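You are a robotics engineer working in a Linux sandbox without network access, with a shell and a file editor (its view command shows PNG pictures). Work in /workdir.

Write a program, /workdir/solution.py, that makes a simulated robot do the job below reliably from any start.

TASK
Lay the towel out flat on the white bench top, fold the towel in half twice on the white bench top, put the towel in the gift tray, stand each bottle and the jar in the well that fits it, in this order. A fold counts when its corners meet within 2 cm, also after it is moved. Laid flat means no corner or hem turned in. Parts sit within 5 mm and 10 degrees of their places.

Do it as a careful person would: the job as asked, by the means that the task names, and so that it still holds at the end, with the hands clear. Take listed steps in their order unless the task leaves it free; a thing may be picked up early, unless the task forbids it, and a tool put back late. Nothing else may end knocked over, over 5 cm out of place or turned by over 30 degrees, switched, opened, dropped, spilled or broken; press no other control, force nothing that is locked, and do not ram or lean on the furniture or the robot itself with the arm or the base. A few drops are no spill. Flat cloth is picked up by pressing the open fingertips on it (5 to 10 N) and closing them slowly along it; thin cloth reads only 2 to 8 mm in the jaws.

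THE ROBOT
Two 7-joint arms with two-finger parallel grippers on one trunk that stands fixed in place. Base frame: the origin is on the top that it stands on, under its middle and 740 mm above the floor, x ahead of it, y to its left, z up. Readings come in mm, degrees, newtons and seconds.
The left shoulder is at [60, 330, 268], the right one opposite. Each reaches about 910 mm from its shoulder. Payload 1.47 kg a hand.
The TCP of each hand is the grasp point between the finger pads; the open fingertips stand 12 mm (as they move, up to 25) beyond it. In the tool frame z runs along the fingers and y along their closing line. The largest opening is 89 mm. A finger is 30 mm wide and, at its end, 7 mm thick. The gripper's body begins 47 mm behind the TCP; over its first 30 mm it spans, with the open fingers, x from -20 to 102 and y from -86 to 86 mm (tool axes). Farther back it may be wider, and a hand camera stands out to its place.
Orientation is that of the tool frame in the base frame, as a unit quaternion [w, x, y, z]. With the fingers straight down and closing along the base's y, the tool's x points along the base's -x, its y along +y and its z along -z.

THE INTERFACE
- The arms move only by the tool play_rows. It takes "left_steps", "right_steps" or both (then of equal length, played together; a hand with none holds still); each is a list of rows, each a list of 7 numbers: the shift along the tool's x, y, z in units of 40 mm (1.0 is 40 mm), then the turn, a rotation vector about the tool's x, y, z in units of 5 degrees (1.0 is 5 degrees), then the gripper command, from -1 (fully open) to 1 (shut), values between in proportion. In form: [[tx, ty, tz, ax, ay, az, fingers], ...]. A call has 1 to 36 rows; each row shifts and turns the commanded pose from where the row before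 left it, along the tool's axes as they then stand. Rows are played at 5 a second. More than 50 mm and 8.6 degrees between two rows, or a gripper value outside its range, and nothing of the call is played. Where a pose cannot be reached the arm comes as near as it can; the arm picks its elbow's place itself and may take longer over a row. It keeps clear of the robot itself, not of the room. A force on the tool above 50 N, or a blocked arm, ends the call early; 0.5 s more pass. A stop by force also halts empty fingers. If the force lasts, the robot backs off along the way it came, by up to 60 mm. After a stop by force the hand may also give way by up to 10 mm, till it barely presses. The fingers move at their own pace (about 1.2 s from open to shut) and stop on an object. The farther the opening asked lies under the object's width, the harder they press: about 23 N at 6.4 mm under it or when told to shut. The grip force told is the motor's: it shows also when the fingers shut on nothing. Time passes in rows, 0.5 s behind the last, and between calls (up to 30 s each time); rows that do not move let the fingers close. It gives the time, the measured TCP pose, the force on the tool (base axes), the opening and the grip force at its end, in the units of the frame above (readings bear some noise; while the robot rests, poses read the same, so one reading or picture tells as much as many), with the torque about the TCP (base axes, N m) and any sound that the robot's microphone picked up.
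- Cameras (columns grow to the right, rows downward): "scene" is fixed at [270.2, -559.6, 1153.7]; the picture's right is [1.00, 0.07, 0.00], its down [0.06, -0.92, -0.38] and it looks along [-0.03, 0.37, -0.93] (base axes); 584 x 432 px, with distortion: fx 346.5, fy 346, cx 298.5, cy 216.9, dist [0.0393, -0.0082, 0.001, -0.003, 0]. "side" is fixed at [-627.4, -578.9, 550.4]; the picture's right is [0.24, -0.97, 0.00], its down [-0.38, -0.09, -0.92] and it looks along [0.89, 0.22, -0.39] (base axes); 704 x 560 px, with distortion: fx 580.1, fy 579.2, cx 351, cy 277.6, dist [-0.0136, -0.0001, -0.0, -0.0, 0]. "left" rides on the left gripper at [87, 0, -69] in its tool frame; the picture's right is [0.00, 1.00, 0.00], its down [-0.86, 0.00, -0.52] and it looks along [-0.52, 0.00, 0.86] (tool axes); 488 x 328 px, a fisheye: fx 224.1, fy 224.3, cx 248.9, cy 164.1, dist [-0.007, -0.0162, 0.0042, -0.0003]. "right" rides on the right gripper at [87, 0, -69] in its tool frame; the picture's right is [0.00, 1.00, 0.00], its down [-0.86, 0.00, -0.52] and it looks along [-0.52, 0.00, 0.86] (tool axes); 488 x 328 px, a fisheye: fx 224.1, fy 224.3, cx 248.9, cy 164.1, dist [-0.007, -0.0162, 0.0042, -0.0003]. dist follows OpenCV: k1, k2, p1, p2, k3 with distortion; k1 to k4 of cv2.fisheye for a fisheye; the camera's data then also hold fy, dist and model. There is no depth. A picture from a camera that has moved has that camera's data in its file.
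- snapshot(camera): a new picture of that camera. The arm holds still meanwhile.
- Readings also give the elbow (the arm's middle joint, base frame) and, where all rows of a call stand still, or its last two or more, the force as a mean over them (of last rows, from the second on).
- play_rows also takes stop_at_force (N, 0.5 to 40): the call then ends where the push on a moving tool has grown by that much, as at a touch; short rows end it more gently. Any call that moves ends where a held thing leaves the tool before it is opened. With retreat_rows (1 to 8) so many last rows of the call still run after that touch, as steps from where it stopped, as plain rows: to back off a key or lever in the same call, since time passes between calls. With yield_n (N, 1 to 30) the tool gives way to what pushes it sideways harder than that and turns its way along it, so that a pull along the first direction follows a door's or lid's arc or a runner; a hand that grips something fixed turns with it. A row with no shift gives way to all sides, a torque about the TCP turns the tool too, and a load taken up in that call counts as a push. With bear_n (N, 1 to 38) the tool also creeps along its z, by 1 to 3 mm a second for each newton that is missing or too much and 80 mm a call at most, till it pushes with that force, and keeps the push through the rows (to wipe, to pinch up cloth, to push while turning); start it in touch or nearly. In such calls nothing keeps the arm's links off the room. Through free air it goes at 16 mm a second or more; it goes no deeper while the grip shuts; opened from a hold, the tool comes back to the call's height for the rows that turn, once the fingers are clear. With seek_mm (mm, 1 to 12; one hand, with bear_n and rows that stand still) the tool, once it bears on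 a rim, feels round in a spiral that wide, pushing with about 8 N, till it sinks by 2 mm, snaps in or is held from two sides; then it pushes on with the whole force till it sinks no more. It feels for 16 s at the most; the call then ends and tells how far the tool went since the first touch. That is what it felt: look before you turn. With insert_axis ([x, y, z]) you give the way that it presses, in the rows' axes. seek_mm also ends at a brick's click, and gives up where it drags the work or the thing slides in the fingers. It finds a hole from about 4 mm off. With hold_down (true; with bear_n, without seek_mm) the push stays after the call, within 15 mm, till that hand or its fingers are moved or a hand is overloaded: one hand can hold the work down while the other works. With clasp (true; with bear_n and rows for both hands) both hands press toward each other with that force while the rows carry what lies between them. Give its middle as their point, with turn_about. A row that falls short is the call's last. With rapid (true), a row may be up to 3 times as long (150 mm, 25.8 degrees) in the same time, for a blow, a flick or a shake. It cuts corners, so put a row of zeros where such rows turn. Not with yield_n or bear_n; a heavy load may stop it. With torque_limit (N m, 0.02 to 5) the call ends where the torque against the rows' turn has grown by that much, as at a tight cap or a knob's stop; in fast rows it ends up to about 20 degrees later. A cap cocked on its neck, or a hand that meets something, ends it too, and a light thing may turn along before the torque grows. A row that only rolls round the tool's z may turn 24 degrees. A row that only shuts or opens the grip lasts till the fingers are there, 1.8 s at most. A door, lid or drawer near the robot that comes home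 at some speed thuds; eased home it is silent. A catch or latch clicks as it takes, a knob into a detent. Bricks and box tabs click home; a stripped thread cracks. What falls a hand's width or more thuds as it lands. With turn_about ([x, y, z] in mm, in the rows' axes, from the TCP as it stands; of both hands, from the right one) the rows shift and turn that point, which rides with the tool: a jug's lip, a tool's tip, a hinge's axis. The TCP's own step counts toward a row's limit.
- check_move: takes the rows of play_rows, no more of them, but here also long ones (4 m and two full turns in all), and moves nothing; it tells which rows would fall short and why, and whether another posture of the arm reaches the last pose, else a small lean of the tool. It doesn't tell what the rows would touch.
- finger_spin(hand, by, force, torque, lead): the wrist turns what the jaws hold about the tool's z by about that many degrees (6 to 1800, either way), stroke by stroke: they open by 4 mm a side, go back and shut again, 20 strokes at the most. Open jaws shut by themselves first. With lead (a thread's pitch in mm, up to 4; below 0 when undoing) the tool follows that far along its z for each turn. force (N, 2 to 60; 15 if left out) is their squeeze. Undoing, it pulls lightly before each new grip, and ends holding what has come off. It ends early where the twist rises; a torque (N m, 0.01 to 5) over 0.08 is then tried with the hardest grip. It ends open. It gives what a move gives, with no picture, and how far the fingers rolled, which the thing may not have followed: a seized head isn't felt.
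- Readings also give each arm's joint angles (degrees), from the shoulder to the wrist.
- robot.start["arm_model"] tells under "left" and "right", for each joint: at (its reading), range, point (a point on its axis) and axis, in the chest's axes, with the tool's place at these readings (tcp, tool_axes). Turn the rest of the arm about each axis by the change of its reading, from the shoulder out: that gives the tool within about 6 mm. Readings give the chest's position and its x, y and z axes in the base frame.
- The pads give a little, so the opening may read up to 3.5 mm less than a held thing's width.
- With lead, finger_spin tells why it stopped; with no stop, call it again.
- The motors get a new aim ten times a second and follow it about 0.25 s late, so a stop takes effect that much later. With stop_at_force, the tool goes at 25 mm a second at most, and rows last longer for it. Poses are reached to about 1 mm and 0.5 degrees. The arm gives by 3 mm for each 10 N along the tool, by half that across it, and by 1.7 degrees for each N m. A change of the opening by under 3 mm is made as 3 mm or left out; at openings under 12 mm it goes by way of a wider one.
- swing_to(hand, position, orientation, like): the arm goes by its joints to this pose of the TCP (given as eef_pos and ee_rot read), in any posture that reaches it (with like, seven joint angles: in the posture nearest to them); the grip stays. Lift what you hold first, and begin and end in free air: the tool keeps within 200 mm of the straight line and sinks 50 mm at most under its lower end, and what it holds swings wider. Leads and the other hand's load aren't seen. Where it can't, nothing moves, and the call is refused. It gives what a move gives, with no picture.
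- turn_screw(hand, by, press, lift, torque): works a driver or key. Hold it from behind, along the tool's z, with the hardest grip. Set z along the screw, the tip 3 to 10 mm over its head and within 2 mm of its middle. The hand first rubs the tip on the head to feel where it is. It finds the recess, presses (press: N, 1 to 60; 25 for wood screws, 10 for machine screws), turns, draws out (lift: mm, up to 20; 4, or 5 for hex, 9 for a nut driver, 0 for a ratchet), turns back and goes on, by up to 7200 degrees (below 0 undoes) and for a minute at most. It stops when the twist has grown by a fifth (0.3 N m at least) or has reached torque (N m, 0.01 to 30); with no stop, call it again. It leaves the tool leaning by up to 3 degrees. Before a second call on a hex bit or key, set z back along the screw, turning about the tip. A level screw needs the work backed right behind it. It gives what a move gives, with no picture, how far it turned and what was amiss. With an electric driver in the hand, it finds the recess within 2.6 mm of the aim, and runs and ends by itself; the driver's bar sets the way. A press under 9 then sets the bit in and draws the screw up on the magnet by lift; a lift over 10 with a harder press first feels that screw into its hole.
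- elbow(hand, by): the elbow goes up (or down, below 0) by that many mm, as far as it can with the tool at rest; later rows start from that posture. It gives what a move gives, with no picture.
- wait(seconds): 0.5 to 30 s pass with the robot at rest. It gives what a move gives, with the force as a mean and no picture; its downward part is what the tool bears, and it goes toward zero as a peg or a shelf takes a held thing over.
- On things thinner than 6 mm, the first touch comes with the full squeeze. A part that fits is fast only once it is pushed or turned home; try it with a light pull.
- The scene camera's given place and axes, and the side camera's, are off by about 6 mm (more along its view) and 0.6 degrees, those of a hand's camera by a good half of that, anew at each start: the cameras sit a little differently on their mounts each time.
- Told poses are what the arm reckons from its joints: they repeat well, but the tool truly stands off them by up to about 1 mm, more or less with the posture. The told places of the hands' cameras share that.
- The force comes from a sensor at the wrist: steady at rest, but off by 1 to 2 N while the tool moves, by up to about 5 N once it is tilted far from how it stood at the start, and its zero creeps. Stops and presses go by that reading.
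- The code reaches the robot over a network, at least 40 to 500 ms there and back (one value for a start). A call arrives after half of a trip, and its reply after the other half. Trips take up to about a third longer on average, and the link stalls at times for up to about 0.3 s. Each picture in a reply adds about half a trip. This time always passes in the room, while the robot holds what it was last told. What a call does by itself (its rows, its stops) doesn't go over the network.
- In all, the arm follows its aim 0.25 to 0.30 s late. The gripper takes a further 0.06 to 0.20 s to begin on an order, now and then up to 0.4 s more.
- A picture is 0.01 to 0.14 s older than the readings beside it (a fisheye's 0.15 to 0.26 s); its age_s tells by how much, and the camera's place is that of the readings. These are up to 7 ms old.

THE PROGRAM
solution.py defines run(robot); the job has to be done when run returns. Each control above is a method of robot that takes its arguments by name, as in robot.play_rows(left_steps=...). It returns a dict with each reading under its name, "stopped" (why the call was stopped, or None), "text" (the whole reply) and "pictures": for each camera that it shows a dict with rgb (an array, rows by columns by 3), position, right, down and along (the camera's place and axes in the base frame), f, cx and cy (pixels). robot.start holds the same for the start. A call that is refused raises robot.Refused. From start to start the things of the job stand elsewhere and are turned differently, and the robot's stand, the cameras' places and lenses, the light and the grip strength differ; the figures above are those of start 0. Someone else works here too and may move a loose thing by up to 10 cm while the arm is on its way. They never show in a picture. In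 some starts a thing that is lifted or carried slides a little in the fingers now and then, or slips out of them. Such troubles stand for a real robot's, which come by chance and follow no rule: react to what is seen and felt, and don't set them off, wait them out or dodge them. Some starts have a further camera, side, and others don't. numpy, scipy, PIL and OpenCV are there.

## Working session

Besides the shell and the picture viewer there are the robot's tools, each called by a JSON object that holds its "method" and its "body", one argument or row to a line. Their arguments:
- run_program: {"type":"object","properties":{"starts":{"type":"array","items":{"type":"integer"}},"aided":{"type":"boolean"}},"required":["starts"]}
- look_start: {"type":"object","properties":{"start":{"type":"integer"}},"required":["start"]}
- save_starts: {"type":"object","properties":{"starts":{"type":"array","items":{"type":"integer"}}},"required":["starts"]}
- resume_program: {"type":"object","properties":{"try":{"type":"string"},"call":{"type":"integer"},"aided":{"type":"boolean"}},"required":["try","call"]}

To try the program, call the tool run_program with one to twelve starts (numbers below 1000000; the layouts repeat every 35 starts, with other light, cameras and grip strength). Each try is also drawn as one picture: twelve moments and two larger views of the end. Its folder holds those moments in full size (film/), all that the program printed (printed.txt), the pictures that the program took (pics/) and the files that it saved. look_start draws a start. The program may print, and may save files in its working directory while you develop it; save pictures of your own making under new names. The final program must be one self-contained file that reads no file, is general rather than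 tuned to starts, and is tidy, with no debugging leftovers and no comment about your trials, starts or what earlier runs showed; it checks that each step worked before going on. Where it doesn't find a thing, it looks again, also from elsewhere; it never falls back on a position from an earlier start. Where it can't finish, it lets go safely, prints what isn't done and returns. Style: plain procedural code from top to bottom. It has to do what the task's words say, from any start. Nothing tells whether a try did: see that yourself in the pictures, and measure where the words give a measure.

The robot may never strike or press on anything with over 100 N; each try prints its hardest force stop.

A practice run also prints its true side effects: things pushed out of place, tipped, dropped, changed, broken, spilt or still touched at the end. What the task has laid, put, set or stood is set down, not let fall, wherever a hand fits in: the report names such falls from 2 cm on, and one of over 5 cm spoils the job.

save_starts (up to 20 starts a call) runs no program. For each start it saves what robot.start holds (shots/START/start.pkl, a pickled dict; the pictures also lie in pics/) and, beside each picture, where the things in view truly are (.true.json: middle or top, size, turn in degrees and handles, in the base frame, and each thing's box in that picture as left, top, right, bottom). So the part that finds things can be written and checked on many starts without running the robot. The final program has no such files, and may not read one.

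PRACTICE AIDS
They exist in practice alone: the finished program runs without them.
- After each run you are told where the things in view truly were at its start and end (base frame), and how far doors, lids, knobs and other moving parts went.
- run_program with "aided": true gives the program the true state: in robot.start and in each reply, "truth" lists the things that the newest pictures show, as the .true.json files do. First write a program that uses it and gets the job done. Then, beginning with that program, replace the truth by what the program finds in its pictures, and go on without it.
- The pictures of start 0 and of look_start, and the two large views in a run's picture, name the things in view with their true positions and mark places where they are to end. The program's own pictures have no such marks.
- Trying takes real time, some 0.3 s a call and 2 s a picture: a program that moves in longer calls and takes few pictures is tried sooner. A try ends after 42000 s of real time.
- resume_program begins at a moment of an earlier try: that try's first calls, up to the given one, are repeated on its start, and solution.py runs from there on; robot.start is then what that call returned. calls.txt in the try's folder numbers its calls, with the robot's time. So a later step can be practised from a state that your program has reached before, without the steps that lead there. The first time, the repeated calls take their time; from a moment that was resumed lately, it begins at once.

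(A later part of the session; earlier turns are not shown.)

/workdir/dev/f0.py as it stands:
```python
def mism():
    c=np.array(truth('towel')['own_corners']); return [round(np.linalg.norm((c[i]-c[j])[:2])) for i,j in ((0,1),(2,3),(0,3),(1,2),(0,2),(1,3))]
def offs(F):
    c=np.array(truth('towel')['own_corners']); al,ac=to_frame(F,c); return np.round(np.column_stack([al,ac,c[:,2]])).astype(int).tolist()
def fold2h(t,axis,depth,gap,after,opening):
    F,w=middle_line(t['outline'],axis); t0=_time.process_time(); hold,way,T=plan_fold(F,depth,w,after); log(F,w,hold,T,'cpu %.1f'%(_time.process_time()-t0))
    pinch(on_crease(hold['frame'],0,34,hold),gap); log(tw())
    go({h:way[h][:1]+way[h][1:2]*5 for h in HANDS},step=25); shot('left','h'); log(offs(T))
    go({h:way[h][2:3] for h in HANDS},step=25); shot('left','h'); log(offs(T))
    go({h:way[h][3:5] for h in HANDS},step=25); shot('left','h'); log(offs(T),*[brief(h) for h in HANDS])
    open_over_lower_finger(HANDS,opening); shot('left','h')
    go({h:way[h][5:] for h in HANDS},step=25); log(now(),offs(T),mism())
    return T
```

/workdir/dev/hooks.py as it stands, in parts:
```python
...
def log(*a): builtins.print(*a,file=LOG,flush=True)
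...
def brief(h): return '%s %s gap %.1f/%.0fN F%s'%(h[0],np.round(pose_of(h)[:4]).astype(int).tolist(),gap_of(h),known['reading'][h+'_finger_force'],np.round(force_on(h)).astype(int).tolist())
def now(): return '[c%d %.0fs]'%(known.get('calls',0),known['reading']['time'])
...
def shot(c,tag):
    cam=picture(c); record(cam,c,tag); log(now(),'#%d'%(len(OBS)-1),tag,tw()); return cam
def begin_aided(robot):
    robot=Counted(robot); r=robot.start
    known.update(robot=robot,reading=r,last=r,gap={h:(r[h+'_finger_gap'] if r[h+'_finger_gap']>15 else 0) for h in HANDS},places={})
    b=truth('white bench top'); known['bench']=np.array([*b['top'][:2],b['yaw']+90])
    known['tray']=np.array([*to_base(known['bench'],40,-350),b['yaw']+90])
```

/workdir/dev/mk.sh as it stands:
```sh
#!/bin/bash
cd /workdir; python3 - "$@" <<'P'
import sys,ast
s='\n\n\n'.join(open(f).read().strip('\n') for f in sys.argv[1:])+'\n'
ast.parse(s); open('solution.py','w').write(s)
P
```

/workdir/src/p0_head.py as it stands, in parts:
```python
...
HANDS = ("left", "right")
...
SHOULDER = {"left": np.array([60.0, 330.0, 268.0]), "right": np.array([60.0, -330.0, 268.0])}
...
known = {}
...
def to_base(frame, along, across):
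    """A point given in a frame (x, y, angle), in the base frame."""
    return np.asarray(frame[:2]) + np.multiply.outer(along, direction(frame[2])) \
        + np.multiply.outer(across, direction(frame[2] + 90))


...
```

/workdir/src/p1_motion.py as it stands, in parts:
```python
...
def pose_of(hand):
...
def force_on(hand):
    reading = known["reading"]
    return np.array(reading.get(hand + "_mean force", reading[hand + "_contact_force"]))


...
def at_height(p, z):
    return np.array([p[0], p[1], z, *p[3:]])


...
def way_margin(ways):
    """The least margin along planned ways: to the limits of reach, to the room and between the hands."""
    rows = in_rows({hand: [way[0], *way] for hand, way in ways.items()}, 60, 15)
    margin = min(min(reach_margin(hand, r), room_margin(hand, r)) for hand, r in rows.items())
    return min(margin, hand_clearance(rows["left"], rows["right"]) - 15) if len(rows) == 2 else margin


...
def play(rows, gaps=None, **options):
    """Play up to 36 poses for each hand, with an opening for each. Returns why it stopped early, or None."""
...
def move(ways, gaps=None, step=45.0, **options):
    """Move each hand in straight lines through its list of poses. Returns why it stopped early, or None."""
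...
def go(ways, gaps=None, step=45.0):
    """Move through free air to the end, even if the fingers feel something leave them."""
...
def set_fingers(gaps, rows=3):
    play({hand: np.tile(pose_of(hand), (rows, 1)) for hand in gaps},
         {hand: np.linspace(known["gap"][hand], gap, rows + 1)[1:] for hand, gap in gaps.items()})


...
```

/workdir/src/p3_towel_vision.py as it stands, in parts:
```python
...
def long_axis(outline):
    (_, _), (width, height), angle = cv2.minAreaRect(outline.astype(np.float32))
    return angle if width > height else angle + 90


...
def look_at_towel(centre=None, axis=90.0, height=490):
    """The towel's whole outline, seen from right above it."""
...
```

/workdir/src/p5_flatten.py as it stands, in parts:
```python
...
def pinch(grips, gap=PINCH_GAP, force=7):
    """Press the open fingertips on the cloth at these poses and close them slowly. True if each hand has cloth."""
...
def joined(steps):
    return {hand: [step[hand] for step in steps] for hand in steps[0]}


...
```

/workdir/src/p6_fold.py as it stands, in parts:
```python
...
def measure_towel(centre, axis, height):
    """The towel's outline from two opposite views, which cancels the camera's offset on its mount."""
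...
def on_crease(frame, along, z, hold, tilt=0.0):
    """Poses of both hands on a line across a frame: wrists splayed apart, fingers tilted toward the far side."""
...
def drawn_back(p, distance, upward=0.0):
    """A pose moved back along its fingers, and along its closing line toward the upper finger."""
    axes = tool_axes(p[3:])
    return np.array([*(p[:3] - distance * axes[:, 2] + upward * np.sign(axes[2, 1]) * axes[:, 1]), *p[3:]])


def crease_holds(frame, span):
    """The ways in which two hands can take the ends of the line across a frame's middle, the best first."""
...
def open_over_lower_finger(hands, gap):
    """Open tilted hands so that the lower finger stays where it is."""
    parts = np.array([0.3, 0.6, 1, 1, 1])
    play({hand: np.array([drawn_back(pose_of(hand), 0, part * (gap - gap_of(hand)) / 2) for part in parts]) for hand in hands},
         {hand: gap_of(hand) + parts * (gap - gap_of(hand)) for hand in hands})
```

View /workdir/view/a.png

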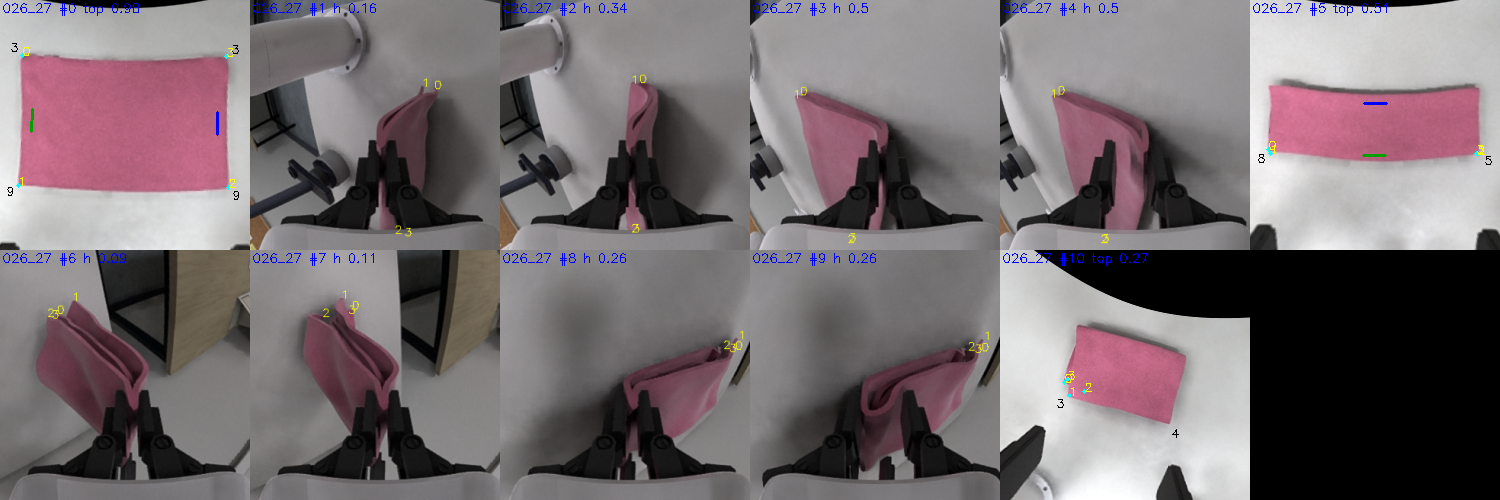

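```bash
cd /workdir
sed -i 's/    go({h:way\[h\]\[2:3\] for h in HANDS},step=25); shot(.left.,.h.); log(offs(T))/    pass/; s/go({h:way\[h\]\[3:5\] for h in HANDS},step=25)/go({h:way[h][2:5] for h in HANDS},step=48)/' dev/f0.py
cat > dev/e11.py <<'E'
def run(robot):
    begin_aided(robot)
    t=look_at_towel(np.array([446.,0]),90,490)
    T=fold2h(t,long_axis(t['outline']),437,50,lambda t: crease_holds(t+[0,0,90],178)[0]['margin'],24)
    t=measure_towel(T[:2],T[2]+90,400); log(mism(),cv2.minAreaRect(t['outline'].astype(np.float32)))
    T=fold2h(t,long_axis(t['outline']),272,54,lambda t: 650-np.linalg.norm(t[:2]-SHOULDER['right'][:2]),30)
    t=look_at_towel(T[:2],T[2],300); log(mism(),cv2.minAreaRect(t['outline'].astype(np.float32)))
E
dev/mk.sh src/p*.py dev/hooks.py dev/f0.py dev/e11.py; cat > tools/last.sh <<'E'
#!/bin/bash
# last.sh [cols size R]: log and pictures of the newest run
cd /workdir; d=$(ls -d runs/* | tail -1); cut -c1-${W:-330} $d/log.txt | sed 's/np.float64//g'; FLOW=1 R=${3:-200} python3 tools/obsview.py view/a.png ${1:-5} ${2:-280} all $d
E
chmod +x tools/last.sh
```

```text
(no output)
```

{"method": "resume_program", "body": {
  "try": "012_start27",
  "call": 45,
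  "aided": true
}}

```text
start 27: the program ran to its end; ended at 226 s after 32 calls; force stops 0; side effects: none; picture: runs/027_start27/film.png
truly, at the start (base frame, mm): towel middle [295.0, -22.0, 19.0], its own corners [[291.0, -91.0, 3.0], [386.0, -9.0, 3.0], [184.0, 122.0, 3.0], [232.0, -136.0, 14.0]], 36% lying open; white bench top top [320.0, -250.0, 0.0], turned -90.0 degrees; tray top [328.0, -600.0, 5.0], turned -90.0 degrees; round conditioner bottle middle [305.0, -801.0, 44.0], turned -13.0 degrees; small shampoo bottle middle [417.0, -817.0, 51.0], turned -90.0 degrees; small mask jar middle [84.0, -781.0, 23.0], turned -1.0 degrees
truly, at the end (base frame, mm): towel middle [367.0, 36.0, 12.0], its own corners [[363.0, 151.0, 4.0], [345.0, 156.0, 20.0], [330.0, 154.0, 11.0], [334.0, 155.0, 3.0]], 28% lying open; white bench top top [320.0, -250.0, 0.0], turned -90.0 degrees; tray top [328.0, -600.0, 5.0], turned -90.0 degrees; round conditioner bottle middle [305.0, -801.0, 44.0], turned -13.0 degrees; small shampoo bottle middle [417.0, -817.0, 51.0], turned -90.0 degrees; small mask jar middle [84.0, -781.0, 23.0], turned -1.0 degrees; gift tray middle [360.0, -600.0, 13.0], turned -90.0 degrees
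```

```bash
cd /workdir; tools/last.sh
```

```text
[c2 135s] #0 look area 0.97 True ([[587, 209, 3], [318, 218, 3], [314, -219, 3], [585, -214, 8]], 0.98, 9.0)
[440.   -4.2  88.4] 272.10513852026395 {'frame': array([440. ,  -4.2,  88.4]), 'span': (232.10513852026395), 'splay': 4, 'yaws': {'left': (-90.0), 'right': (-90.0)}, 'margin': (19.831103673185623)} [410.   30.   73.4] cpu 0.2
[c7 164s]  pinch True l [322, -1, 50, -2] gap 4.4/25N F[0, 0, 0] r [557, -7, 51, -1] gap 6.1/14N F[0, 0, 0]
([[587, 191, 3], [311, 198, 3], [313, -199, 3], [587, -188, 8]], 0.91, 40.0)
[c9 169s] #1 h ([[606, 153, 38], [352, 251, 19], [341, 227, 20], [598, 141, 36]], 0.09, 234.0)
[[174, -153, 38], [195, 119, 19], [169, 122, 20], [160, -148, 36]]
[c11 173s] #2 h ([[586, 70, 8], [331, 175, 11], [328, 169, 5], [584, 68, 3]], 0.48, 26.0)
[[89, -157, 8], [116, 117, 11], [110, 118, 5], [86, -156, 3]] l [268, -34, 34, -17] gap 4.4/25N F[0, 0, 0] r [494, -103, 37, -17] gap 5.1/25N F[-2, 0, 0]
[c13 175s] #3 h ([[586, 71, 8], [331, 176, 11], [328, 169, 5], [584, 68, 3]], 0.48, 35.0)
[c14 178s] [[90, -157, 8], [116, 117, 11], [110, 118, 5], [86, -156, 3]] [275, 275, 4, 7, 276, 275]
[c16 182s] #4 look area 0.51 True ([[586, 71, 8], [331, 175, 11], [328, 169, 5], [584, 68, 3]], 0.51, 23.0)
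[275, 275, 4, 7, 276, 275] ((419.3089294433594, 22.344635009765625), (224.92861938476562, 285.29632568359375), 68.6209945678711)
[ 419.4   24.9 -202.4] 218.39737869971447 {'frame': array([419.4,  24.9, -22.4]), 'span': (178.39737869971447), 'splay': 0, 'yaws': {'left': (90.0), 'right': (-90.00000000000001)}, 'margin': (39.397378699714466)} [380.   30.  -22.4] cpu 0.1
[c23 210s]  pinch True l [454, 107, 53, 68] gap 6.8/10N F[0, 0, 0] r [385, -58, 54, -112] gap 9.1/23N F[1, 1, 0]
([[569, 80, 8], [350, 165, 10], [344, 160, 6], [567, 77, 3]], 0.44, 48.0)
[c25 214s] #5 h ([[298, 178, 18], [261, 190, 27], [280, 173, 7], [288, 174, 7]], 0.11, 155.0)
[[-132, 106, 18], [-171, 103, 27], [-147, 94, 7], [-140, 98, 7]]
[c27 217s] #6 h ([[367, 149, 3], [350, 155, 19], [334, 154, 10], [338, 154, 3]], 0.27, 38.0)
[[-57, 105, 3], [-75, 104, 19], [-90, 97, 10], [-86, 99, 3]] l [471, 88, 34, 68] gap 6.8/9N F[-1, 0, 1] r [404, -75, 35, -112] gap 9.1/23N F[0, 0, 3]
[c29 219s] #7 h ([[363, 150, 4], [345, 156, 20], [330, 155, 10], [335, 155, 3]], 0.27, 40.0)
[c30 222s] [[-62, 105, 4], [-80, 103, 20], [-93, 96, 11], [-90, 98, 3]] [19, 4, 29, 15, 33, 11]
[c32 226s] #8 look area 0.29 True ([[363, 151, 4], [345, 156, 20], [330, 154, 11], [334, 155, 3]], 0.28, 34.0)
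[19, 4, 29, 15, 33, 11] ((367.7889099121094, 32.6107177734375), (235.76409912109375, 158.66798400878906), 69.11177825927734)
```

View /workdir/view/a.png

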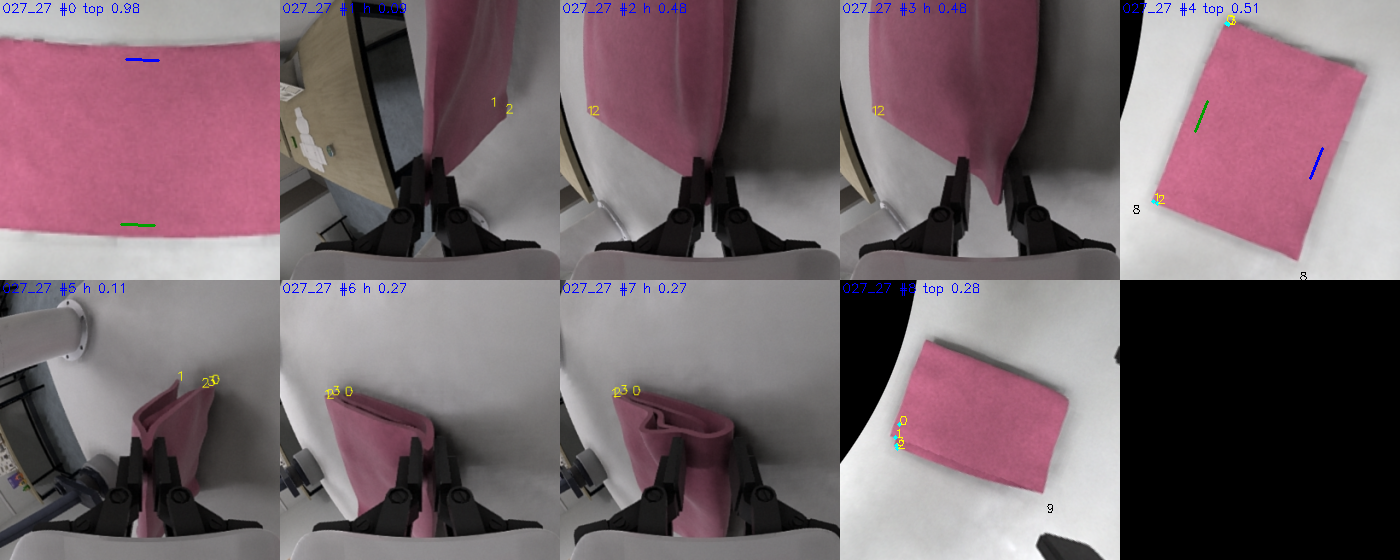

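```bash
cd /workdir
for d in 014 020; do cut -c1-260 runs/${d}_start27/log.txt | sed 's/np.float64//g'; tail -32 runs/${d}_start27/solution.py | sed -n '/^def run/,$p'; done; R=260 python3 tools/obsview.py view/a.png 6 260 all runs/014_start27 runs/020_start27
```

```text
l [328, 214, 38, 41, 0, 1] gap 45.6/0N r [320, -214, 38, -44, 0, -1] gap 46.0/0N
[c2 163s] #0 h ([[333, 210, 28], [337, 212, 3], [326, -192, 3], [324, -123, 19]], 0.41, 41.0)
[c3 163s] #1 h ([[333, 210, 28], [337, 212, 3], [326, -192, 3], [324, -123, 19]], 0.41, 41.0)
[c5 165s] #2 h ([[333, 224, 35], [335, 221, 3], [326, -192, 3], [324, -123, 19]], 0.42, 40.0)
[c6 165s] #3 h ([[333, 224, 35], [335, 221, 3], [326, -192, 3], [324, -123, 19]], 0.42, 40.0)
[c8 166s] #4 h ([[333, 224, 35], [335, 221, 3], [326, -192, 3], [324, -123, 19]], 0.42, 40.0)
[c9 166s] #5 h ([[333, 224, 35], [335, 221, 3], [326, -192, 3], [324, -123, 19]], 0.42, 40.0)
def run(robot):
    begin_aided(robot)
    known['gap']={h:0 for h in HANDS}
    set_fingers({h:46 for h in HANDS},4); log(*[brief(h) for h in HANDS]); shot('left','h'); shot('right','h')
    go({h:[at_height(pose_of(h),75)] for h in HANDS}); shot('left','h'); shot('right','h')
    go({h:[at_height(pose_of(h),150)] for h in HANDS}); shot('left','h'); shot('right','h')
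   touch z 30.2
[c5 189s] pinch2 r [409, 166, 32, -2] gap 6.5/11N F[0, 2, 7] ([[456, 173, 3], [448, 186, 3], [432, -218, 3], [445, -214, 11]], 0.48, 29.0)
[c7 190s] #0 h ([[456, 168, 21], [450, 207, 3], [432, -218, 3], [445, -214, 11]], 0.49, 47.0)
[c9 193s] #1 h ([[450, -27, 138], [466, 28, 6], [432, -218, 3], [445, -214, 11]], 0.33, 158.0)
[c11 197s] #2 h ([[446, -150, 21], [455, -2, 15], [432, -224, 3], [445, -220, 11]], 0.29, 45.0)
r [399, -176, 40, -2] gap 4.8/24N F[0, 0, 0]
[c13 198s] #3 h ([[448, -156, 25], [455, -2, 15], [432, -227, 3], [445, -223, 11]], 0.3, 49.0)
[c15 201s] #4 h ([[445, -165, 32], [455, -3, 14], [432, -229, 3], [445, -225, 12]], 0.3, 46.0)
[c18 206s] #5 look area 0.31 True ([[445, -165, 32], [455, -3, 14], [432, -229, 3], [445, -225, 12]], 0.3, 46.0)
[162, 14, 60, 227, 65, 222] (array([382.4, -92.9,  85.5]), (271.4884545458184), (139.32377308424321))
def run(robot):
    begin_aided(robot); known['gap']={h:WIDEST for h in HANDS}
    H='right'; F=np.array([389.,-3,88.2]); half=212; ac=-15
    pinch2(H,to_base(F,half-51,ac),F[2],45,F[2]-90); shot(H,'h')
    a=half-54; 
    way=[at(F,al,ac,z,H,-90,t) for al,z,t in ((a-20,70,0),(25,165,5),(-30,165,15),(-a+25,65,35),(-a,40,35))]
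    go({H:way[:3]},step=25); shot(H,'h'); go({H:way[3:]},step=20); shot(H,'h'); log(brief(H))
    set_fingers({H:26}); shot(H,'h')
    p=pose_of(H); go({H:[pose(to_base(F,-a-90,ac),48,*p[3:])]},step=12); shot(H,'h')
    go({H:[pose(to_base(F,-a-90,ac),150,p[3])]})
    t=look_at_towel(to_base(F,-110,0),90,350); log(mism(),box_round(t['outline'],90))
```

View /workdir/view/a.png

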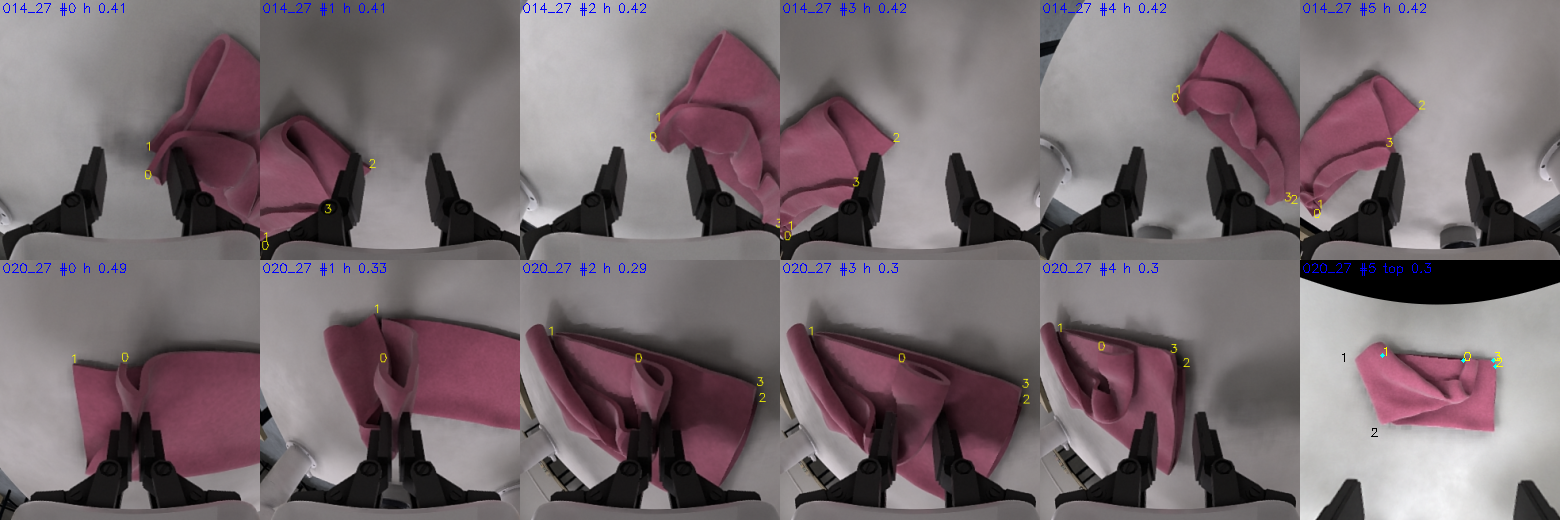

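```bash
cd /workdir; cat > dev/e13.py <<'E'
def variant(inset,gap,force,tilt,steps,speed=20):
    F=np.array([419.4,24.9,-22.4]); w=218.4; half=136
    F[:2]=to_base(F,0,(20-inset)/2)
    hold={'frame':F,'span':w-20-inset,'splay':0,'yaws':{'left':90.,'right':-90.}}
    log('before',offs(F))
    pinch(on_crease(F,0,34,hold),gap,force); log('pinched',offs(F))
    T=F.copy(); T[:2]=to_base(F,-30,0)
    go(joined([on_crease(F,0,half+35,hold)]*3),step=25); log('hang',offs(F),*[brief(h) for h in HANDS]); shot('left','h')
    way=joined([on_crease(T,-(back+20-half/2),z,hold,-tilt if i<len(steps)-2 else -35) for i,(back,z) in enumerate(steps)])
    go({h:way[h][:1]*4 for h in HANDS},step=25); log('tilted',offs(T))
    for k in range(1,len(steps)):
        go({h:way[h][k:k+1] for h in HANDS},step=speed); log('  ',steps[k],offs(T))
    shot('left','h')
    open_over_lower_finger(HANDS,26); shot('left','h')
    go({h:[drawn_back(way[h][-1],50,10)] for h in HANDS},step=25); log(now(),offs(T),mism()); shot('left','h')
FLAT=((136+70,136+24),(136+20,136-6),(136-50,136-26),(25,48),(0,36))
def run(robot):
    begin_aided(robot); known['gap']={h:24 for h in HANDS}
    variant(VARIANT)
E
cat > dev/var.sh <<'E'
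#!/bin/bash
# var.sh file "args"
cd /workdir; sed "s/VARIANT/$2/" $1 > /tmp/var.py; dev/mk.sh src/p*.py dev/hooks.py dev/f0.py /tmp/var.py
E
chmod +x dev/var.sh; dev/var.sh dev/e13.py "12,54,7,20,FLAT"
```

```text
(no output)
```

{"method": "resume_program", "body": {
  "try": "027_start27",
  "call": 59,
  "aided": true
}}

```text
start 27: the program ran to its end; ended at 211 s after 18 calls; force stops 0; side effects: none; picture: runs/028_start27/film.png
truly, at the start (base frame, mm): towel middle [295.0, -22.0, 19.0], its own corners [[291.0, -91.0, 3.0], [386.0, -9.0, 3.0], [184.0, 122.0, 3.0], [232.0, -136.0, 14.0]], 36% lying open; white bench top top [320.0, -250.0, 0.0], turned -90.0 degrees; tray top [328.0, -600.0, 5.0], turned -90.0 degrees; round conditioner bottle middle [305.0, -801.0, 44.0], turned -13.0 degrees; small shampoo bottle middle [417.0, -817.0, 51.0], turned -90.0 degrees; small mask jar middle [84.0, -781.0, 23.0], turned -1.0 degrees
truly, at the end (base frame, mm): towel middle [385.0, 42.0, 12.0], its own corners [[376.0, 156.0, 3.0], [371.0, 163.0, 22.0], [355.0, 160.0, 16.0], [357.0, 160.0, 9.0]], 28% lying open; white bench top top [320.0, -250.0, 0.0], turned -90.0 degrees; tray top [328.0, -600.0, 5.0], turned -90.0 degrees; round conditioner bottle middle [305.0, -801.0, 44.0], turned -13.0 degrees; small shampoo bottle middle [417.0, -817.0, 51.0], turned -90.0 degrees; small mask jar middle [84.0, -781.0, 23.0], turned -1.0 degrees
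```

```bash
cd /workdir; dev/var.sh dev/e13.py "12,58,16,20,FLAT"
```

```text
(no output)
```

{"method": "resume_program", "body": {
  "try": "027_start27",
  "call": 59,
  "aided": true
}}

```text
start 27: the program ran to its end; ended at 208 s after 17 calls; force stops 0; side effects: none; picture: runs/029_start27/film.png
truly, at the start (base frame, mm): towel middle [295.0, -22.0, 19.0], its own corners [[291.0, -91.0, 3.0], [386.0, -9.0, 3.0], [184.0, 122.0, 3.0], [232.0, -136.0, 14.0]], 36% lying open; white bench top top [320.0, -250.0, 0.0], turned -90.0 degrees; tray top [328.0, -600.0, 5.0], turned -90.0 degrees; round conditioner bottle middle [305.0, -801.0, 44.0], turned -13.0 degrees; small shampoo bottle middle [417.0, -817.0, 51.0], turned -90.0 degrees; small mask jar middle [84.0, -781.0, 23.0], turned -1.0 degrees
truly, at the end (base frame, mm): towel middle [384.0, 42.0, 12.0], its own corners [[374.0, 157.0, 3.0], [366.0, 161.0, 22.0], [351.0, 159.0, 17.0], [357.0, 159.0, 11.0]], 28% lying open; white bench top top [320.0, -250.0, 0.0], turned -90.0 degrees; tray top [328.0, -600.0, 5.0], turned -90.0 degrees; round conditioner bottle middle [305.0, -801.0, 44.0], turned -13.0 degrees; small shampoo bottle middle [417.0, -817.0, 51.0], turned -90.0 degrees; small mask jar middle [84.0, -781.0, 23.0], turned -1.0 degrees
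```

```bash
cd /workdir; dev/var.sh dev/e13.py "12,82,14,20,FLAT"
```

```text
(no output)
```

{"method": "resume_program", "body": {
  "try": "027_start27",
  "call": 59,
  "aided": true
}}

```text
start 27: the program ran to its end; ended at 210 s after 17 calls; force stops 0; side effects: gt towel is still touched; picture: runs/030_start27/film.png
truly, at the start (base frame, mm): towel middle [295.0, -22.0, 19.0], its own corners [[291.0, -91.0, 3.0], [386.0, -9.0, 3.0], [184.0, 122.0, 3.0], [232.0, -136.0, 14.0]], 36% lying open; white bench top top [320.0, -250.0, 0.0], turned -90.0 degrees; tray top [328.0, -600.0, 5.0], turned -90.0 degrees; round conditioner bottle middle [305.0, -801.0, 44.0], turned -13.0 degrees; small shampoo bottle middle [417.0, -817.0, 51.0], turned -90.0 degrees; small mask jar middle [84.0, -781.0, 23.0], turned -1.0 degrees
truly, at the end (base frame, mm): towel middle [421.0, 42.0, 22.0], its own corners [[437.0, 154.0, 3.0], [424.0, 163.0, 19.0], [404.0, 164.0, 7.0], [427.0, 158.0, 8.0]], 26% lying open; white bench top top [320.0, -250.0, 0.0], turned -90.0 degrees; tray top [328.0, -600.0, 5.0], turned -90.0 degrees; round conditioner bottle middle [305.0, -801.0, 44.0], turned -13.0 degrees; small shampoo bottle middle [417.0, -817.0, 51.0], turned -90.0 degrees; small mask jar middle [84.0, -781.0, 23.0], turned -1.0 degrees
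```

```bash
cd /workdir; for d in runs/02[89]* runs/030*; do echo $d; grep -v '#' $d/log.txt | cut -c1-200; done; python3 tools/obsview.py view/a.png 4 300 all runs/02[89]* runs/030*
```

```text
runs/028_start27
before [[136, 102, 8], [-139, 101, 11], [-139, 94, 5], [136, 99, 3]]
   STOP [c4 185s] stopped in row 8 (left hand): the held thing left the tool; the commanded pose is now the measured one
[c6 195s]  pinch True l [458, 114, 54, 67] gap 9.1/20N F[0, 0, 0] r [388, -56, 54, -112] gap 9.7/18N F[0, 0, 0]
pinched [[118, 105, 8], [-99, 108, 10], [-104, 100, 6], [117, 102, 3]]
hang [[21, 103, 29], [-11, 105, 36], [-1, 98, 22], [9, 100, 21]] l [457, 115, 172, 68] gap 9.1/19N F[0, 0, 0] r [386, -57, 171, -113] gap 9.7/17N F[0, 0, 0]
tilted [[-143, 101, 15], [-176, 104, 25], [-166, 95, 10], [-157, 99, 9]]
   (156, 130) [[-127, 102, 3], [-153, 107, 9], [-157, 97, 5], [-146, 100, 3]]
   (86, 110) [[-94, 103, 3], [-115, 108, 16], [-124, 98, 10], [-114, 100, 5]]
   (25, 48) [[-77, 101, 3], [-89, 105, 20], [-100, 96, 15], [-95, 97, 9]]
   (0, 36) [[-58, 101, 3], [-64, 105, 21], [-79, 97, 16], [-77, 98, 9]]
[c17 210s] [[-60, 101, 3], [-67, 105, 22], [-81, 96, 16], [-79, 97, 9]] [9, 2, 19, 16, 21, 14]
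runs/029_start27
before [[136, 102, 8], [-139, 101, 11], [-139, 94, 5], [136, 99, 3]]
[c5 193s]  pinch True l [457, 115, 49, 68] gap 8.7/16N F[-1, -2, 0] r [386, -58, 47, -112] gap 9.7/22N F[1, 1, 0]
pinched [[116, 107, 8], [-103, 104, 10], [-109, 97, 6], [115, 103, 3]]
hang [[20, 102, 29], [-12, 103, 35], [-6, 95, 20], [5, 99, 21]] l [456, 115, 171, 68] gap 8.7/15N F[-1, -2, 0] r [386, -58, 172, -112] gap 9.7/22N F[1, 1, 0]
tilted [[-143, 101, 16], [-177, 102, 26], [-168, 94, 10], [-157, 99, 11]]
   (156, 130) [[-127, 102, 3], [-155, 104, 10], [-156, 97, 4], [-145, 100, 3]]
   (86, 110) [[-95, 104, 3], [-117, 104, 17], [-123, 96, 11], [-113, 100, 6]]
   (25, 48) [[-77, 102, 3], [-92, 103, 21], [-102, 95, 16], [-95, 98, 10]]
   (0, 36) [[-60, 102, 3], [-68, 102, 22], [-82, 95, 17], [-76, 97, 11]]
[c16 208s] [[-62, 101, 3], [-71, 101, 22], [-84, 94, 17], [-79, 96, 11]] [9, 6, 17, 15, 23, 9]
runs/030_start27
before [[136, 102, 8], [-139, 101, 11], [-139, 94, 5], [136, 99, 3]]
[c5 194s]  pinch True l [456, 115, 48, 68] gap 16.0/24N F[-1, -1, 0] r [385, -58, 48, -113] gap 11.2/24N F[0, 1, 0]
pinched [[100, 103, 8], [-108, 102, 10], [-112, 95, 6], [99, 101, 3]]
hang [[31, 100, 46], [-6, 103, 44], [1, 92, 23], [22, 98, 41]] l [457, 114, 172, 68] gap 16.0/25N F[0, -1, 0] r [386, -57, 172, -112] gap 11.2/24N F[1, 0, 0]
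tilted [[-142, 102, 32], [-179, 100, 38], [-174, 89, 13], [-160, 99, 29]]
   (156, 130) [[-99, 102, 4], [-145, 100, 11], [-163, 90, 3], [-119, 99, 3]]
   (86, 110) [[-81, 102, 3], [-103, 102, 11], [-119, 92, 4], [-93, 100, 6]]
   (25, 48) [[-64, 102, 3], [-82, 102, 21], [-101, 92, 9], [-75, 100, 10]]
   (0, 36) [[-45, 103, 3], [-58, 104, 22], [-78, 93, 11], [-56, 101, 10]]
[c16 210s] [[-3, 122, 3], [-18, 125, 19], [-37, 119, 7], [-14, 122, 8]] [16, 24, 11, 20, 34, 6]
```

View /workdir/view/a.png

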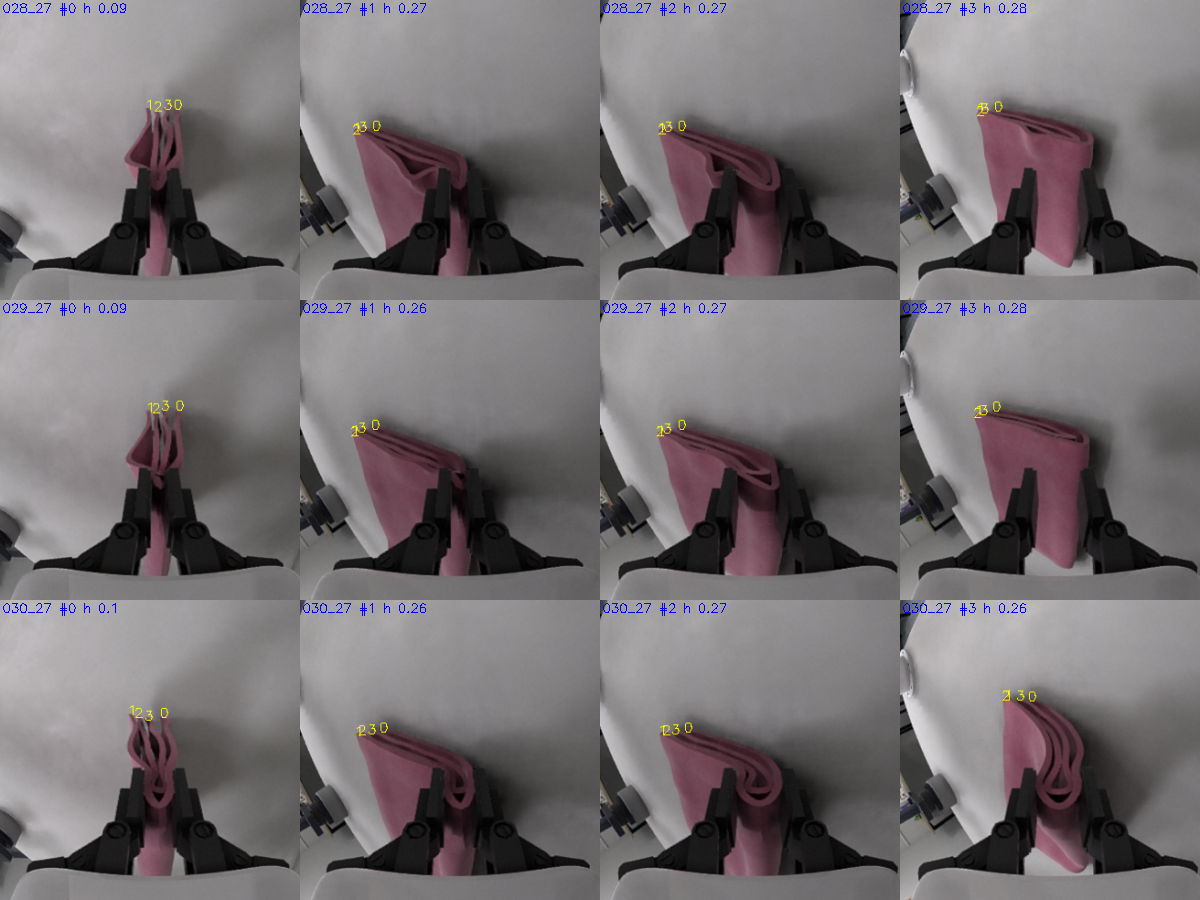

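```bash
cd /workdir; grep -n play runs/028_start27/calls.txt | sed -n '/^6[0-9]:/p' | head -8; cat > dev/e14.py <<'E'
def run(robot):
    begin_aided(robot); known['gap']={h:0 for h in HANDS}
    F=np.array([419.4,24.9,-22.4]); w=218.4; half=136; inset=12
    F[:2]=to_base(F,0,(20-inset)/2)
    hold={'frame':F,'span':w-20-inset,'splay':0,'yaws':{'left':90.,'right':-90.}}
    T=F.copy(); T[:2]=to_base(F,-10,0)
    def rel():
        a=np.array(offs(T)); return (a[:,0]-a[3,0]).tolist(),a[:,2].tolist()
    def lay(tag,steps,speed=20,rapid=False):
        way=joined([on_crease(T,-(back+20-half/2),z,hold,-tilt) for back,z,tilt in steps])
        go({h:way[h][:1]*6 for h in HANDS},step=25); a=rel()
        if rapid: s=play({h:np.array(way[h][1:]+way[h][-1:]*2) for h in HANDS},rapid=True)
        else: s=move({h:way[h][1:] for h in HANDS},step=speed)
        log(tag,s,'hang',*a,'laid',*rel(),max(mism())); shot('left','h')
        go(joined([on_crease(T,-30,half+45,hold,0)]),step=30)
    S=lambda t:((206,160,t),(156,130,t),(86,110,t),(25,48,35),(0,36,35))
    lay('t20',S(20)); lay('t20 again',S(20)); lay('t0',S(0))
    lay('t60',((180,160,60),(130,126,60),(70,100,60),(25,52,45),(0,36,35)))
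    lay('rapid',((200,160,20),(110,150,25),(10,60,35),(0,40,35)),rapid=True)
    lay('rapid2',((150,156,30),(10,110,35),(0,42,35)),rapid=True)
    lay('t-25',((206,160,-25),(156,130,-25),(86,110,-15),(25,48,20),(0,36,35)))
    lay('steep',((110,160,20),(80,130,20),(20,52,35),(0,36,35)))
E
dev/mk.sh src/p*.py dev/hooks.py dev/f0.py dev/e14.py
```

```text
60:60 182.9 s play_rows
61:61 184.1 s play_rows
62:62 185.3 s play_rows
63:63 188.4 s play_rows
64:64 193.8 s play_rows
65:65 194.9 s play_rows
66:66 197.1 s play_rows
68:68 200.4 s play_rows
```

{"method": "resume_program", "body": {
  "try": "028_start27",
  "call": 66,
  "aided": true
}}

```text
start 27: the program ran to its end; ended at 273 s after 32 calls; force stops 0; side effects: gt towel is still touched; picture: runs/031_start27/film.png
truly, at the start (base frame, mm): towel middle [295.0, -22.0, 19.0], its own corners [[291.0, -91.0, 3.0], [386.0, -9.0, 3.0], [184.0, 122.0, 3.0], [232.0, -136.0, 14.0]], 36% lying open; white bench top top [320.0, -250.0, 0.0], turned -90.0 degrees; tray top [328.0, -600.0, 5.0], turned -90.0 degrees; round conditioner bottle middle [305.0, -801.0, 44.0], turned -13.0 degrees; small shampoo bottle middle [417.0, -817.0, 51.0], turned -90.0 degrees; small mask jar middle [84.0, -781.0, 23.0], turned -1.0 degrees
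truly, at the end (base frame, mm): towel middle [363.0, 15.0, 67.0], its own corners [[429.0, 146.0, 37.0], [420.0, 147.0, 38.0], [320.0, 62.0, 8.0], [324.0, 64.0, 3.0]], 14% lying open; white bench top top [320.0, -250.0, 0.0], turned -90.0 degrees; tray top [328.0, -600.0, 5.0], turned -90.0 degrees; round conditioner bottle middle [305.0, -801.0, 44.0], turned -13.0 degrees; small shampoo bottle middle [417.0, -817.0, 51.0], turned -90.0 degrees; small mask jar middle [84.0, -781.0, 23.0], turned -1.0 degrees
```

```bash
cd /workdir; tools/last.sh 4 280 | grep -v '#'
```

```text
t20 None hang [13, -17, -11, 0] [14, 26, 11, 9] laid [23, 13, -1, 0] [3, 22, 16, 9] 24
t20 again None hang [13, -15, -10, 0] [15, 26, 9, 9] laid [22, 14, -1, 0] [3, 22, 15, 7] 23
t0 None hang [2, -33, -12, 0] [15, 20, 3, 3] laid [26, 13, -1, 0] [3, 21, 9, 4] 27
t60 None hang [4, -36, -25, 0] [24, 52, 19, 15] laid [22, 22, 0, 0] [3, 19, 10, 3] 28
rapid None hang [-35, -86, -5, 0] [19, 21, 6, 3] laid [18, 18, -4, 0] [4, 11, 9, 4] 85
rapid2 None hang [11, -37, -3, 0] [18, 20, 7, 3] laid [27, 26, -4, 0] [3, 9, 8, 3] 96
t-25 None hang [-36, -80, -4, 0] [20, 18, 8, 3] laid [23, 16, -3, 0] [3, 9, 8, 3] 97
steep None hang [39, 20, -4, 0] [16, 20, 8, 3] laid [57, 28, -3, 0] [3, 3, 8, 3] 121
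```

```bash
cd /workdir
cat > dev/e15.py <<'E'
def variant(a,gap,tilt,opening=54):
    F=np.array([419.4,24.9,-22.4]); w=218.4; half=137; inset=14
    F[:2]=to_base(F,0,(22-inset)/2)
    hold={'frame':F,'span':w-22-inset,'splay':0,'yaws':{'left':90.,'right':-90.}}
    log('before',offs(F))
    pinch(on_crease(F,half-a,34,hold),gap); log('pinched',offs(F))
    L=2*half-a; x0=110
    P=lambda al,z,t=0: on_crease(F,al,z,hold,t)
    go(joined([P(half-a-20,120),P(20,L+35),P(x0,L+30,tilt)]),step=30); go(joined([P(x0,L+30,tilt)]*5)); log('hang',offs(F),*[brief(h) for h in HANDS]); shot('left','h')
    for al,z,t in ((x0-60,L-5,tilt),(x0-130,L-50,tilt),(x0-190,L-135,tilt)):
        go(joined([P(al,z,t)]),step=25); log('  ',al,z,offs(F))
    shot('left','h')
    c=np.array(offs(F)); goal=(c[1,0]+c[2,0])/2-a
    go(joined([P(goal-70,L-135),P(goal-20,70),P(goal,52)]),step=20); log('over',goal,offs(F)); shot('left','h')
    c=np.array(offs(F)); goal=(c[1,0]+c[2,0])/2-a
    go(joined([P(goal,39)]),step=10); log('down',goal,offs(F),*[brief(h) for h in HANDS]); shot('left','h')
    set_fingers({h:opening for h in HANDS},8); log('open',offs(F)); shot('left','h')
    go({h:[at_height(pose_of(h),110)] for h in HANDS},step=20); log(now(),offs(F),mism()); shot('left','h'); shot('right','h')
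def run(robot):
    begin_aided(robot); known['gap']={h:24 for h in HANDS}
    variant(VARIANT)
E
dev/var.sh dev/e15.py "36,54,15"
```

```text
(no output)
```

{"method": "resume_program", "body": {
  "try": "027_start27",
  "call": 59,
  "aided": true
}}

```text
start 27: the program ran to its end; ended at 215 s after 21 calls; force stops 0; side effects: none; picture: runs/032_start27/film.png
truly, at the start (base frame, mm): towel middle [295.0, -22.0, 19.0], its own corners [[291.0, -91.0, 3.0], [386.0, -9.0, 3.0], [184.0, 122.0, 3.0], [232.0, -136.0, 14.0]], 36% lying open; white bench top top [320.0, -250.0, 0.0], turned -90.0 degrees; tray top [328.0, -600.0, 5.0], turned -90.0 degrees; round conditioner bottle middle [305.0, -801.0, 44.0], turned -13.0 degrees; small shampoo bottle middle [417.0, -817.0, 51.0], turned -90.0 degrees; small mask jar middle [84.0, -781.0, 23.0], turned -1.0 degrees
truly, at the end (base frame, mm): towel middle [428.0, 23.0, 15.0], its own corners [[500.0, 109.0, 7.0], [484.0, 118.0, 3.0], [529.0, 88.0, 3.0], [466.0, 112.0, 14.0]], 26% lying open; white bench top top [320.0, -250.0, 0.0], turned -90.0 degrees; tray top [328.0, -600.0, 5.0], turned -90.0 degrees; round conditioner bottle middle [305.0, -801.0, 44.0], turned -13.0 degrees; small shampoo bottle middle [417.0, -817.0, 51.0], turned -90.0 degrees; small mask jar middle [84.0, -781.0, 23.0], turned -1.0 degrees
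```

```bash
cd /workdir; tools/last.sh 4 300 | grep -v '#'
```

```text
before [[136, 102, 8], [-139, 101, 11], [-139, 94, 5], [136, 99, 3]]
[c5 193s]  pinch True l [549, 75, 53, 67] gap 9.1/24N F[0, 0, 0] r [479, -94, 53, -112] gap 9.7/24N F[0, 0, -1]
pinched [[115, 102, 16], [-105, 105, 9], [-113, 97, 6], [107, 98, 7]]
hang [[127, 104, 234], [87, 108, 33], [94, 94, 13], [121, 98, 224]] l [552, 73, 268, 68] gap 8.7/23N F[0, 0, 0] r [482, -95, 268, -112] gap 9.1/22N F[0, 0, -1]
   50 233 [[66, 103, 199], [39, 106, 3], [106, 92, 3], [60, 98, 189]]
   -20 188 [[-4, 102, 155], [48, 109, 3], [103, 89, 3], [-11, 97, 144]]
   -80 103 [[-63, 103, 70], [48, 109, 3], [102, 88, 3], [-69, 97, 59]]
over 39.0 [[54, 104, 14], [48, 109, 3], [102, 88, 3], [33, 98, 9]]
down 39.0 [[53, 102, 4], [43, 106, 2], [94, 89, 3], [27, 94, 7]] l [492, 98, 41, 68] gap 8.7/22N F[1, 0, 5] r [426, -70, 45, -113] gap 9.7/23N F[3, 0, 12]
open [[39, 104, 6], [22, 106, 3], [76, 96, 3], [8, 93, 11]]
[c19 215s] [[42, 104, 7], [24, 107, 3], [77, 96, 3], [10, 94, 14]] [18, 67, 34, 54, 36, 19]
```

View /workdir/view/a.png

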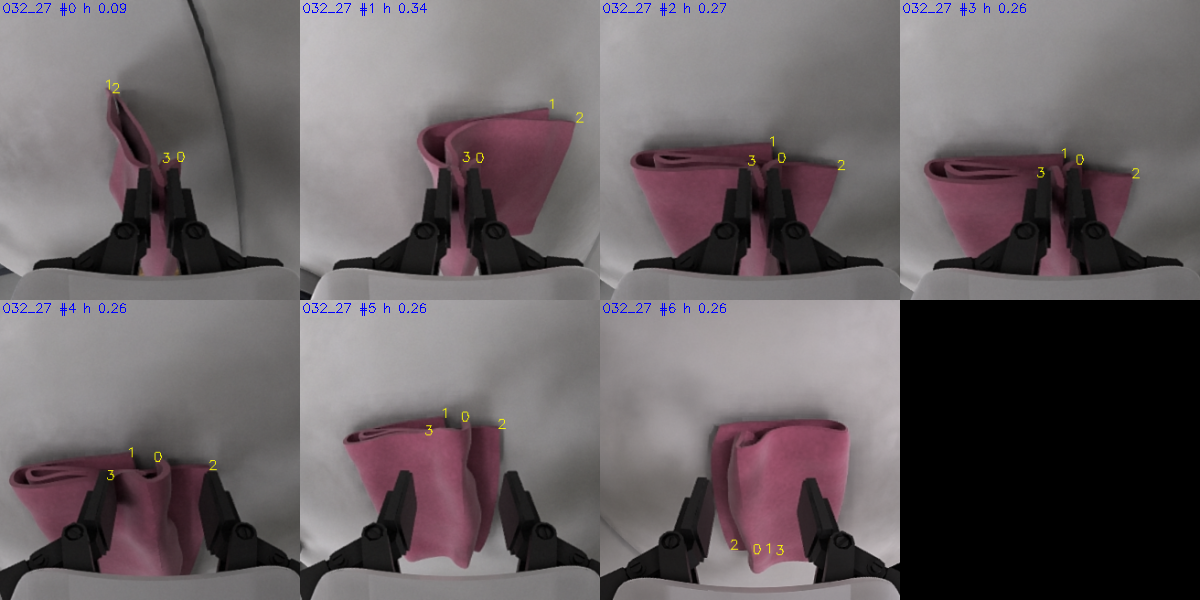

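```bash
cd /workdir
cat > dev/e16.py <<'E'
def variant(inset,tilt,zend):
    F=np.array([419.4,24.9,-22.4]); w=218.4; half=136
    F[:2]=to_base(F,0,(20-inset)/2)
    hold={'frame':F,'span':w-20-inset,'splay':0,'yaws':{'left':90.,'right':-90.}}
    pinch(on_crease(F,0,34,hold),54,10); log('pinched',offs(F))
    T=np.array([290.,0,0])
    go(joined([on_crease(F,0,half+35,hold)]*3),step=25); log('hang',offs(F),*[brief(h) for h in HANDS])
    steps=((150,150),(110,118),(60,92),(15,zend+10),(0,zend))
    way=joined([on_crease(T,-(back+20-half/2),z,hold,-tilt) for back,z in steps]); log(way_margin(way))
    go({h:way[h][:1]*4 for h in HANDS},step=25); log('tilted',offs(T)); shot('left','h')
    for k in range(1,len(steps)):
        go({h:way[h][k:k+1] for h in HANDS},step=20); log('  ',steps[k],offs(T),force_on('left'))
    shot('left','h')
    open_over_lower_finger(HANDS,28); shot('left','h'); log('open',offs(T))
    go({h:[drawn_back(way[h][-1],50,10)] for h in HANDS},step=15); log(now(),offs(T),mism()); shot('left','h')
    go(joined([on_crease(T,100,150,hold)]))
def run(robot):
    begin_aided(robot); known['gap']={h:24 for h in HANDS}
    variant(VARIANT)
E
dev/var.sh dev/e16.py "16,75,48"
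```

```text
(no output)
```

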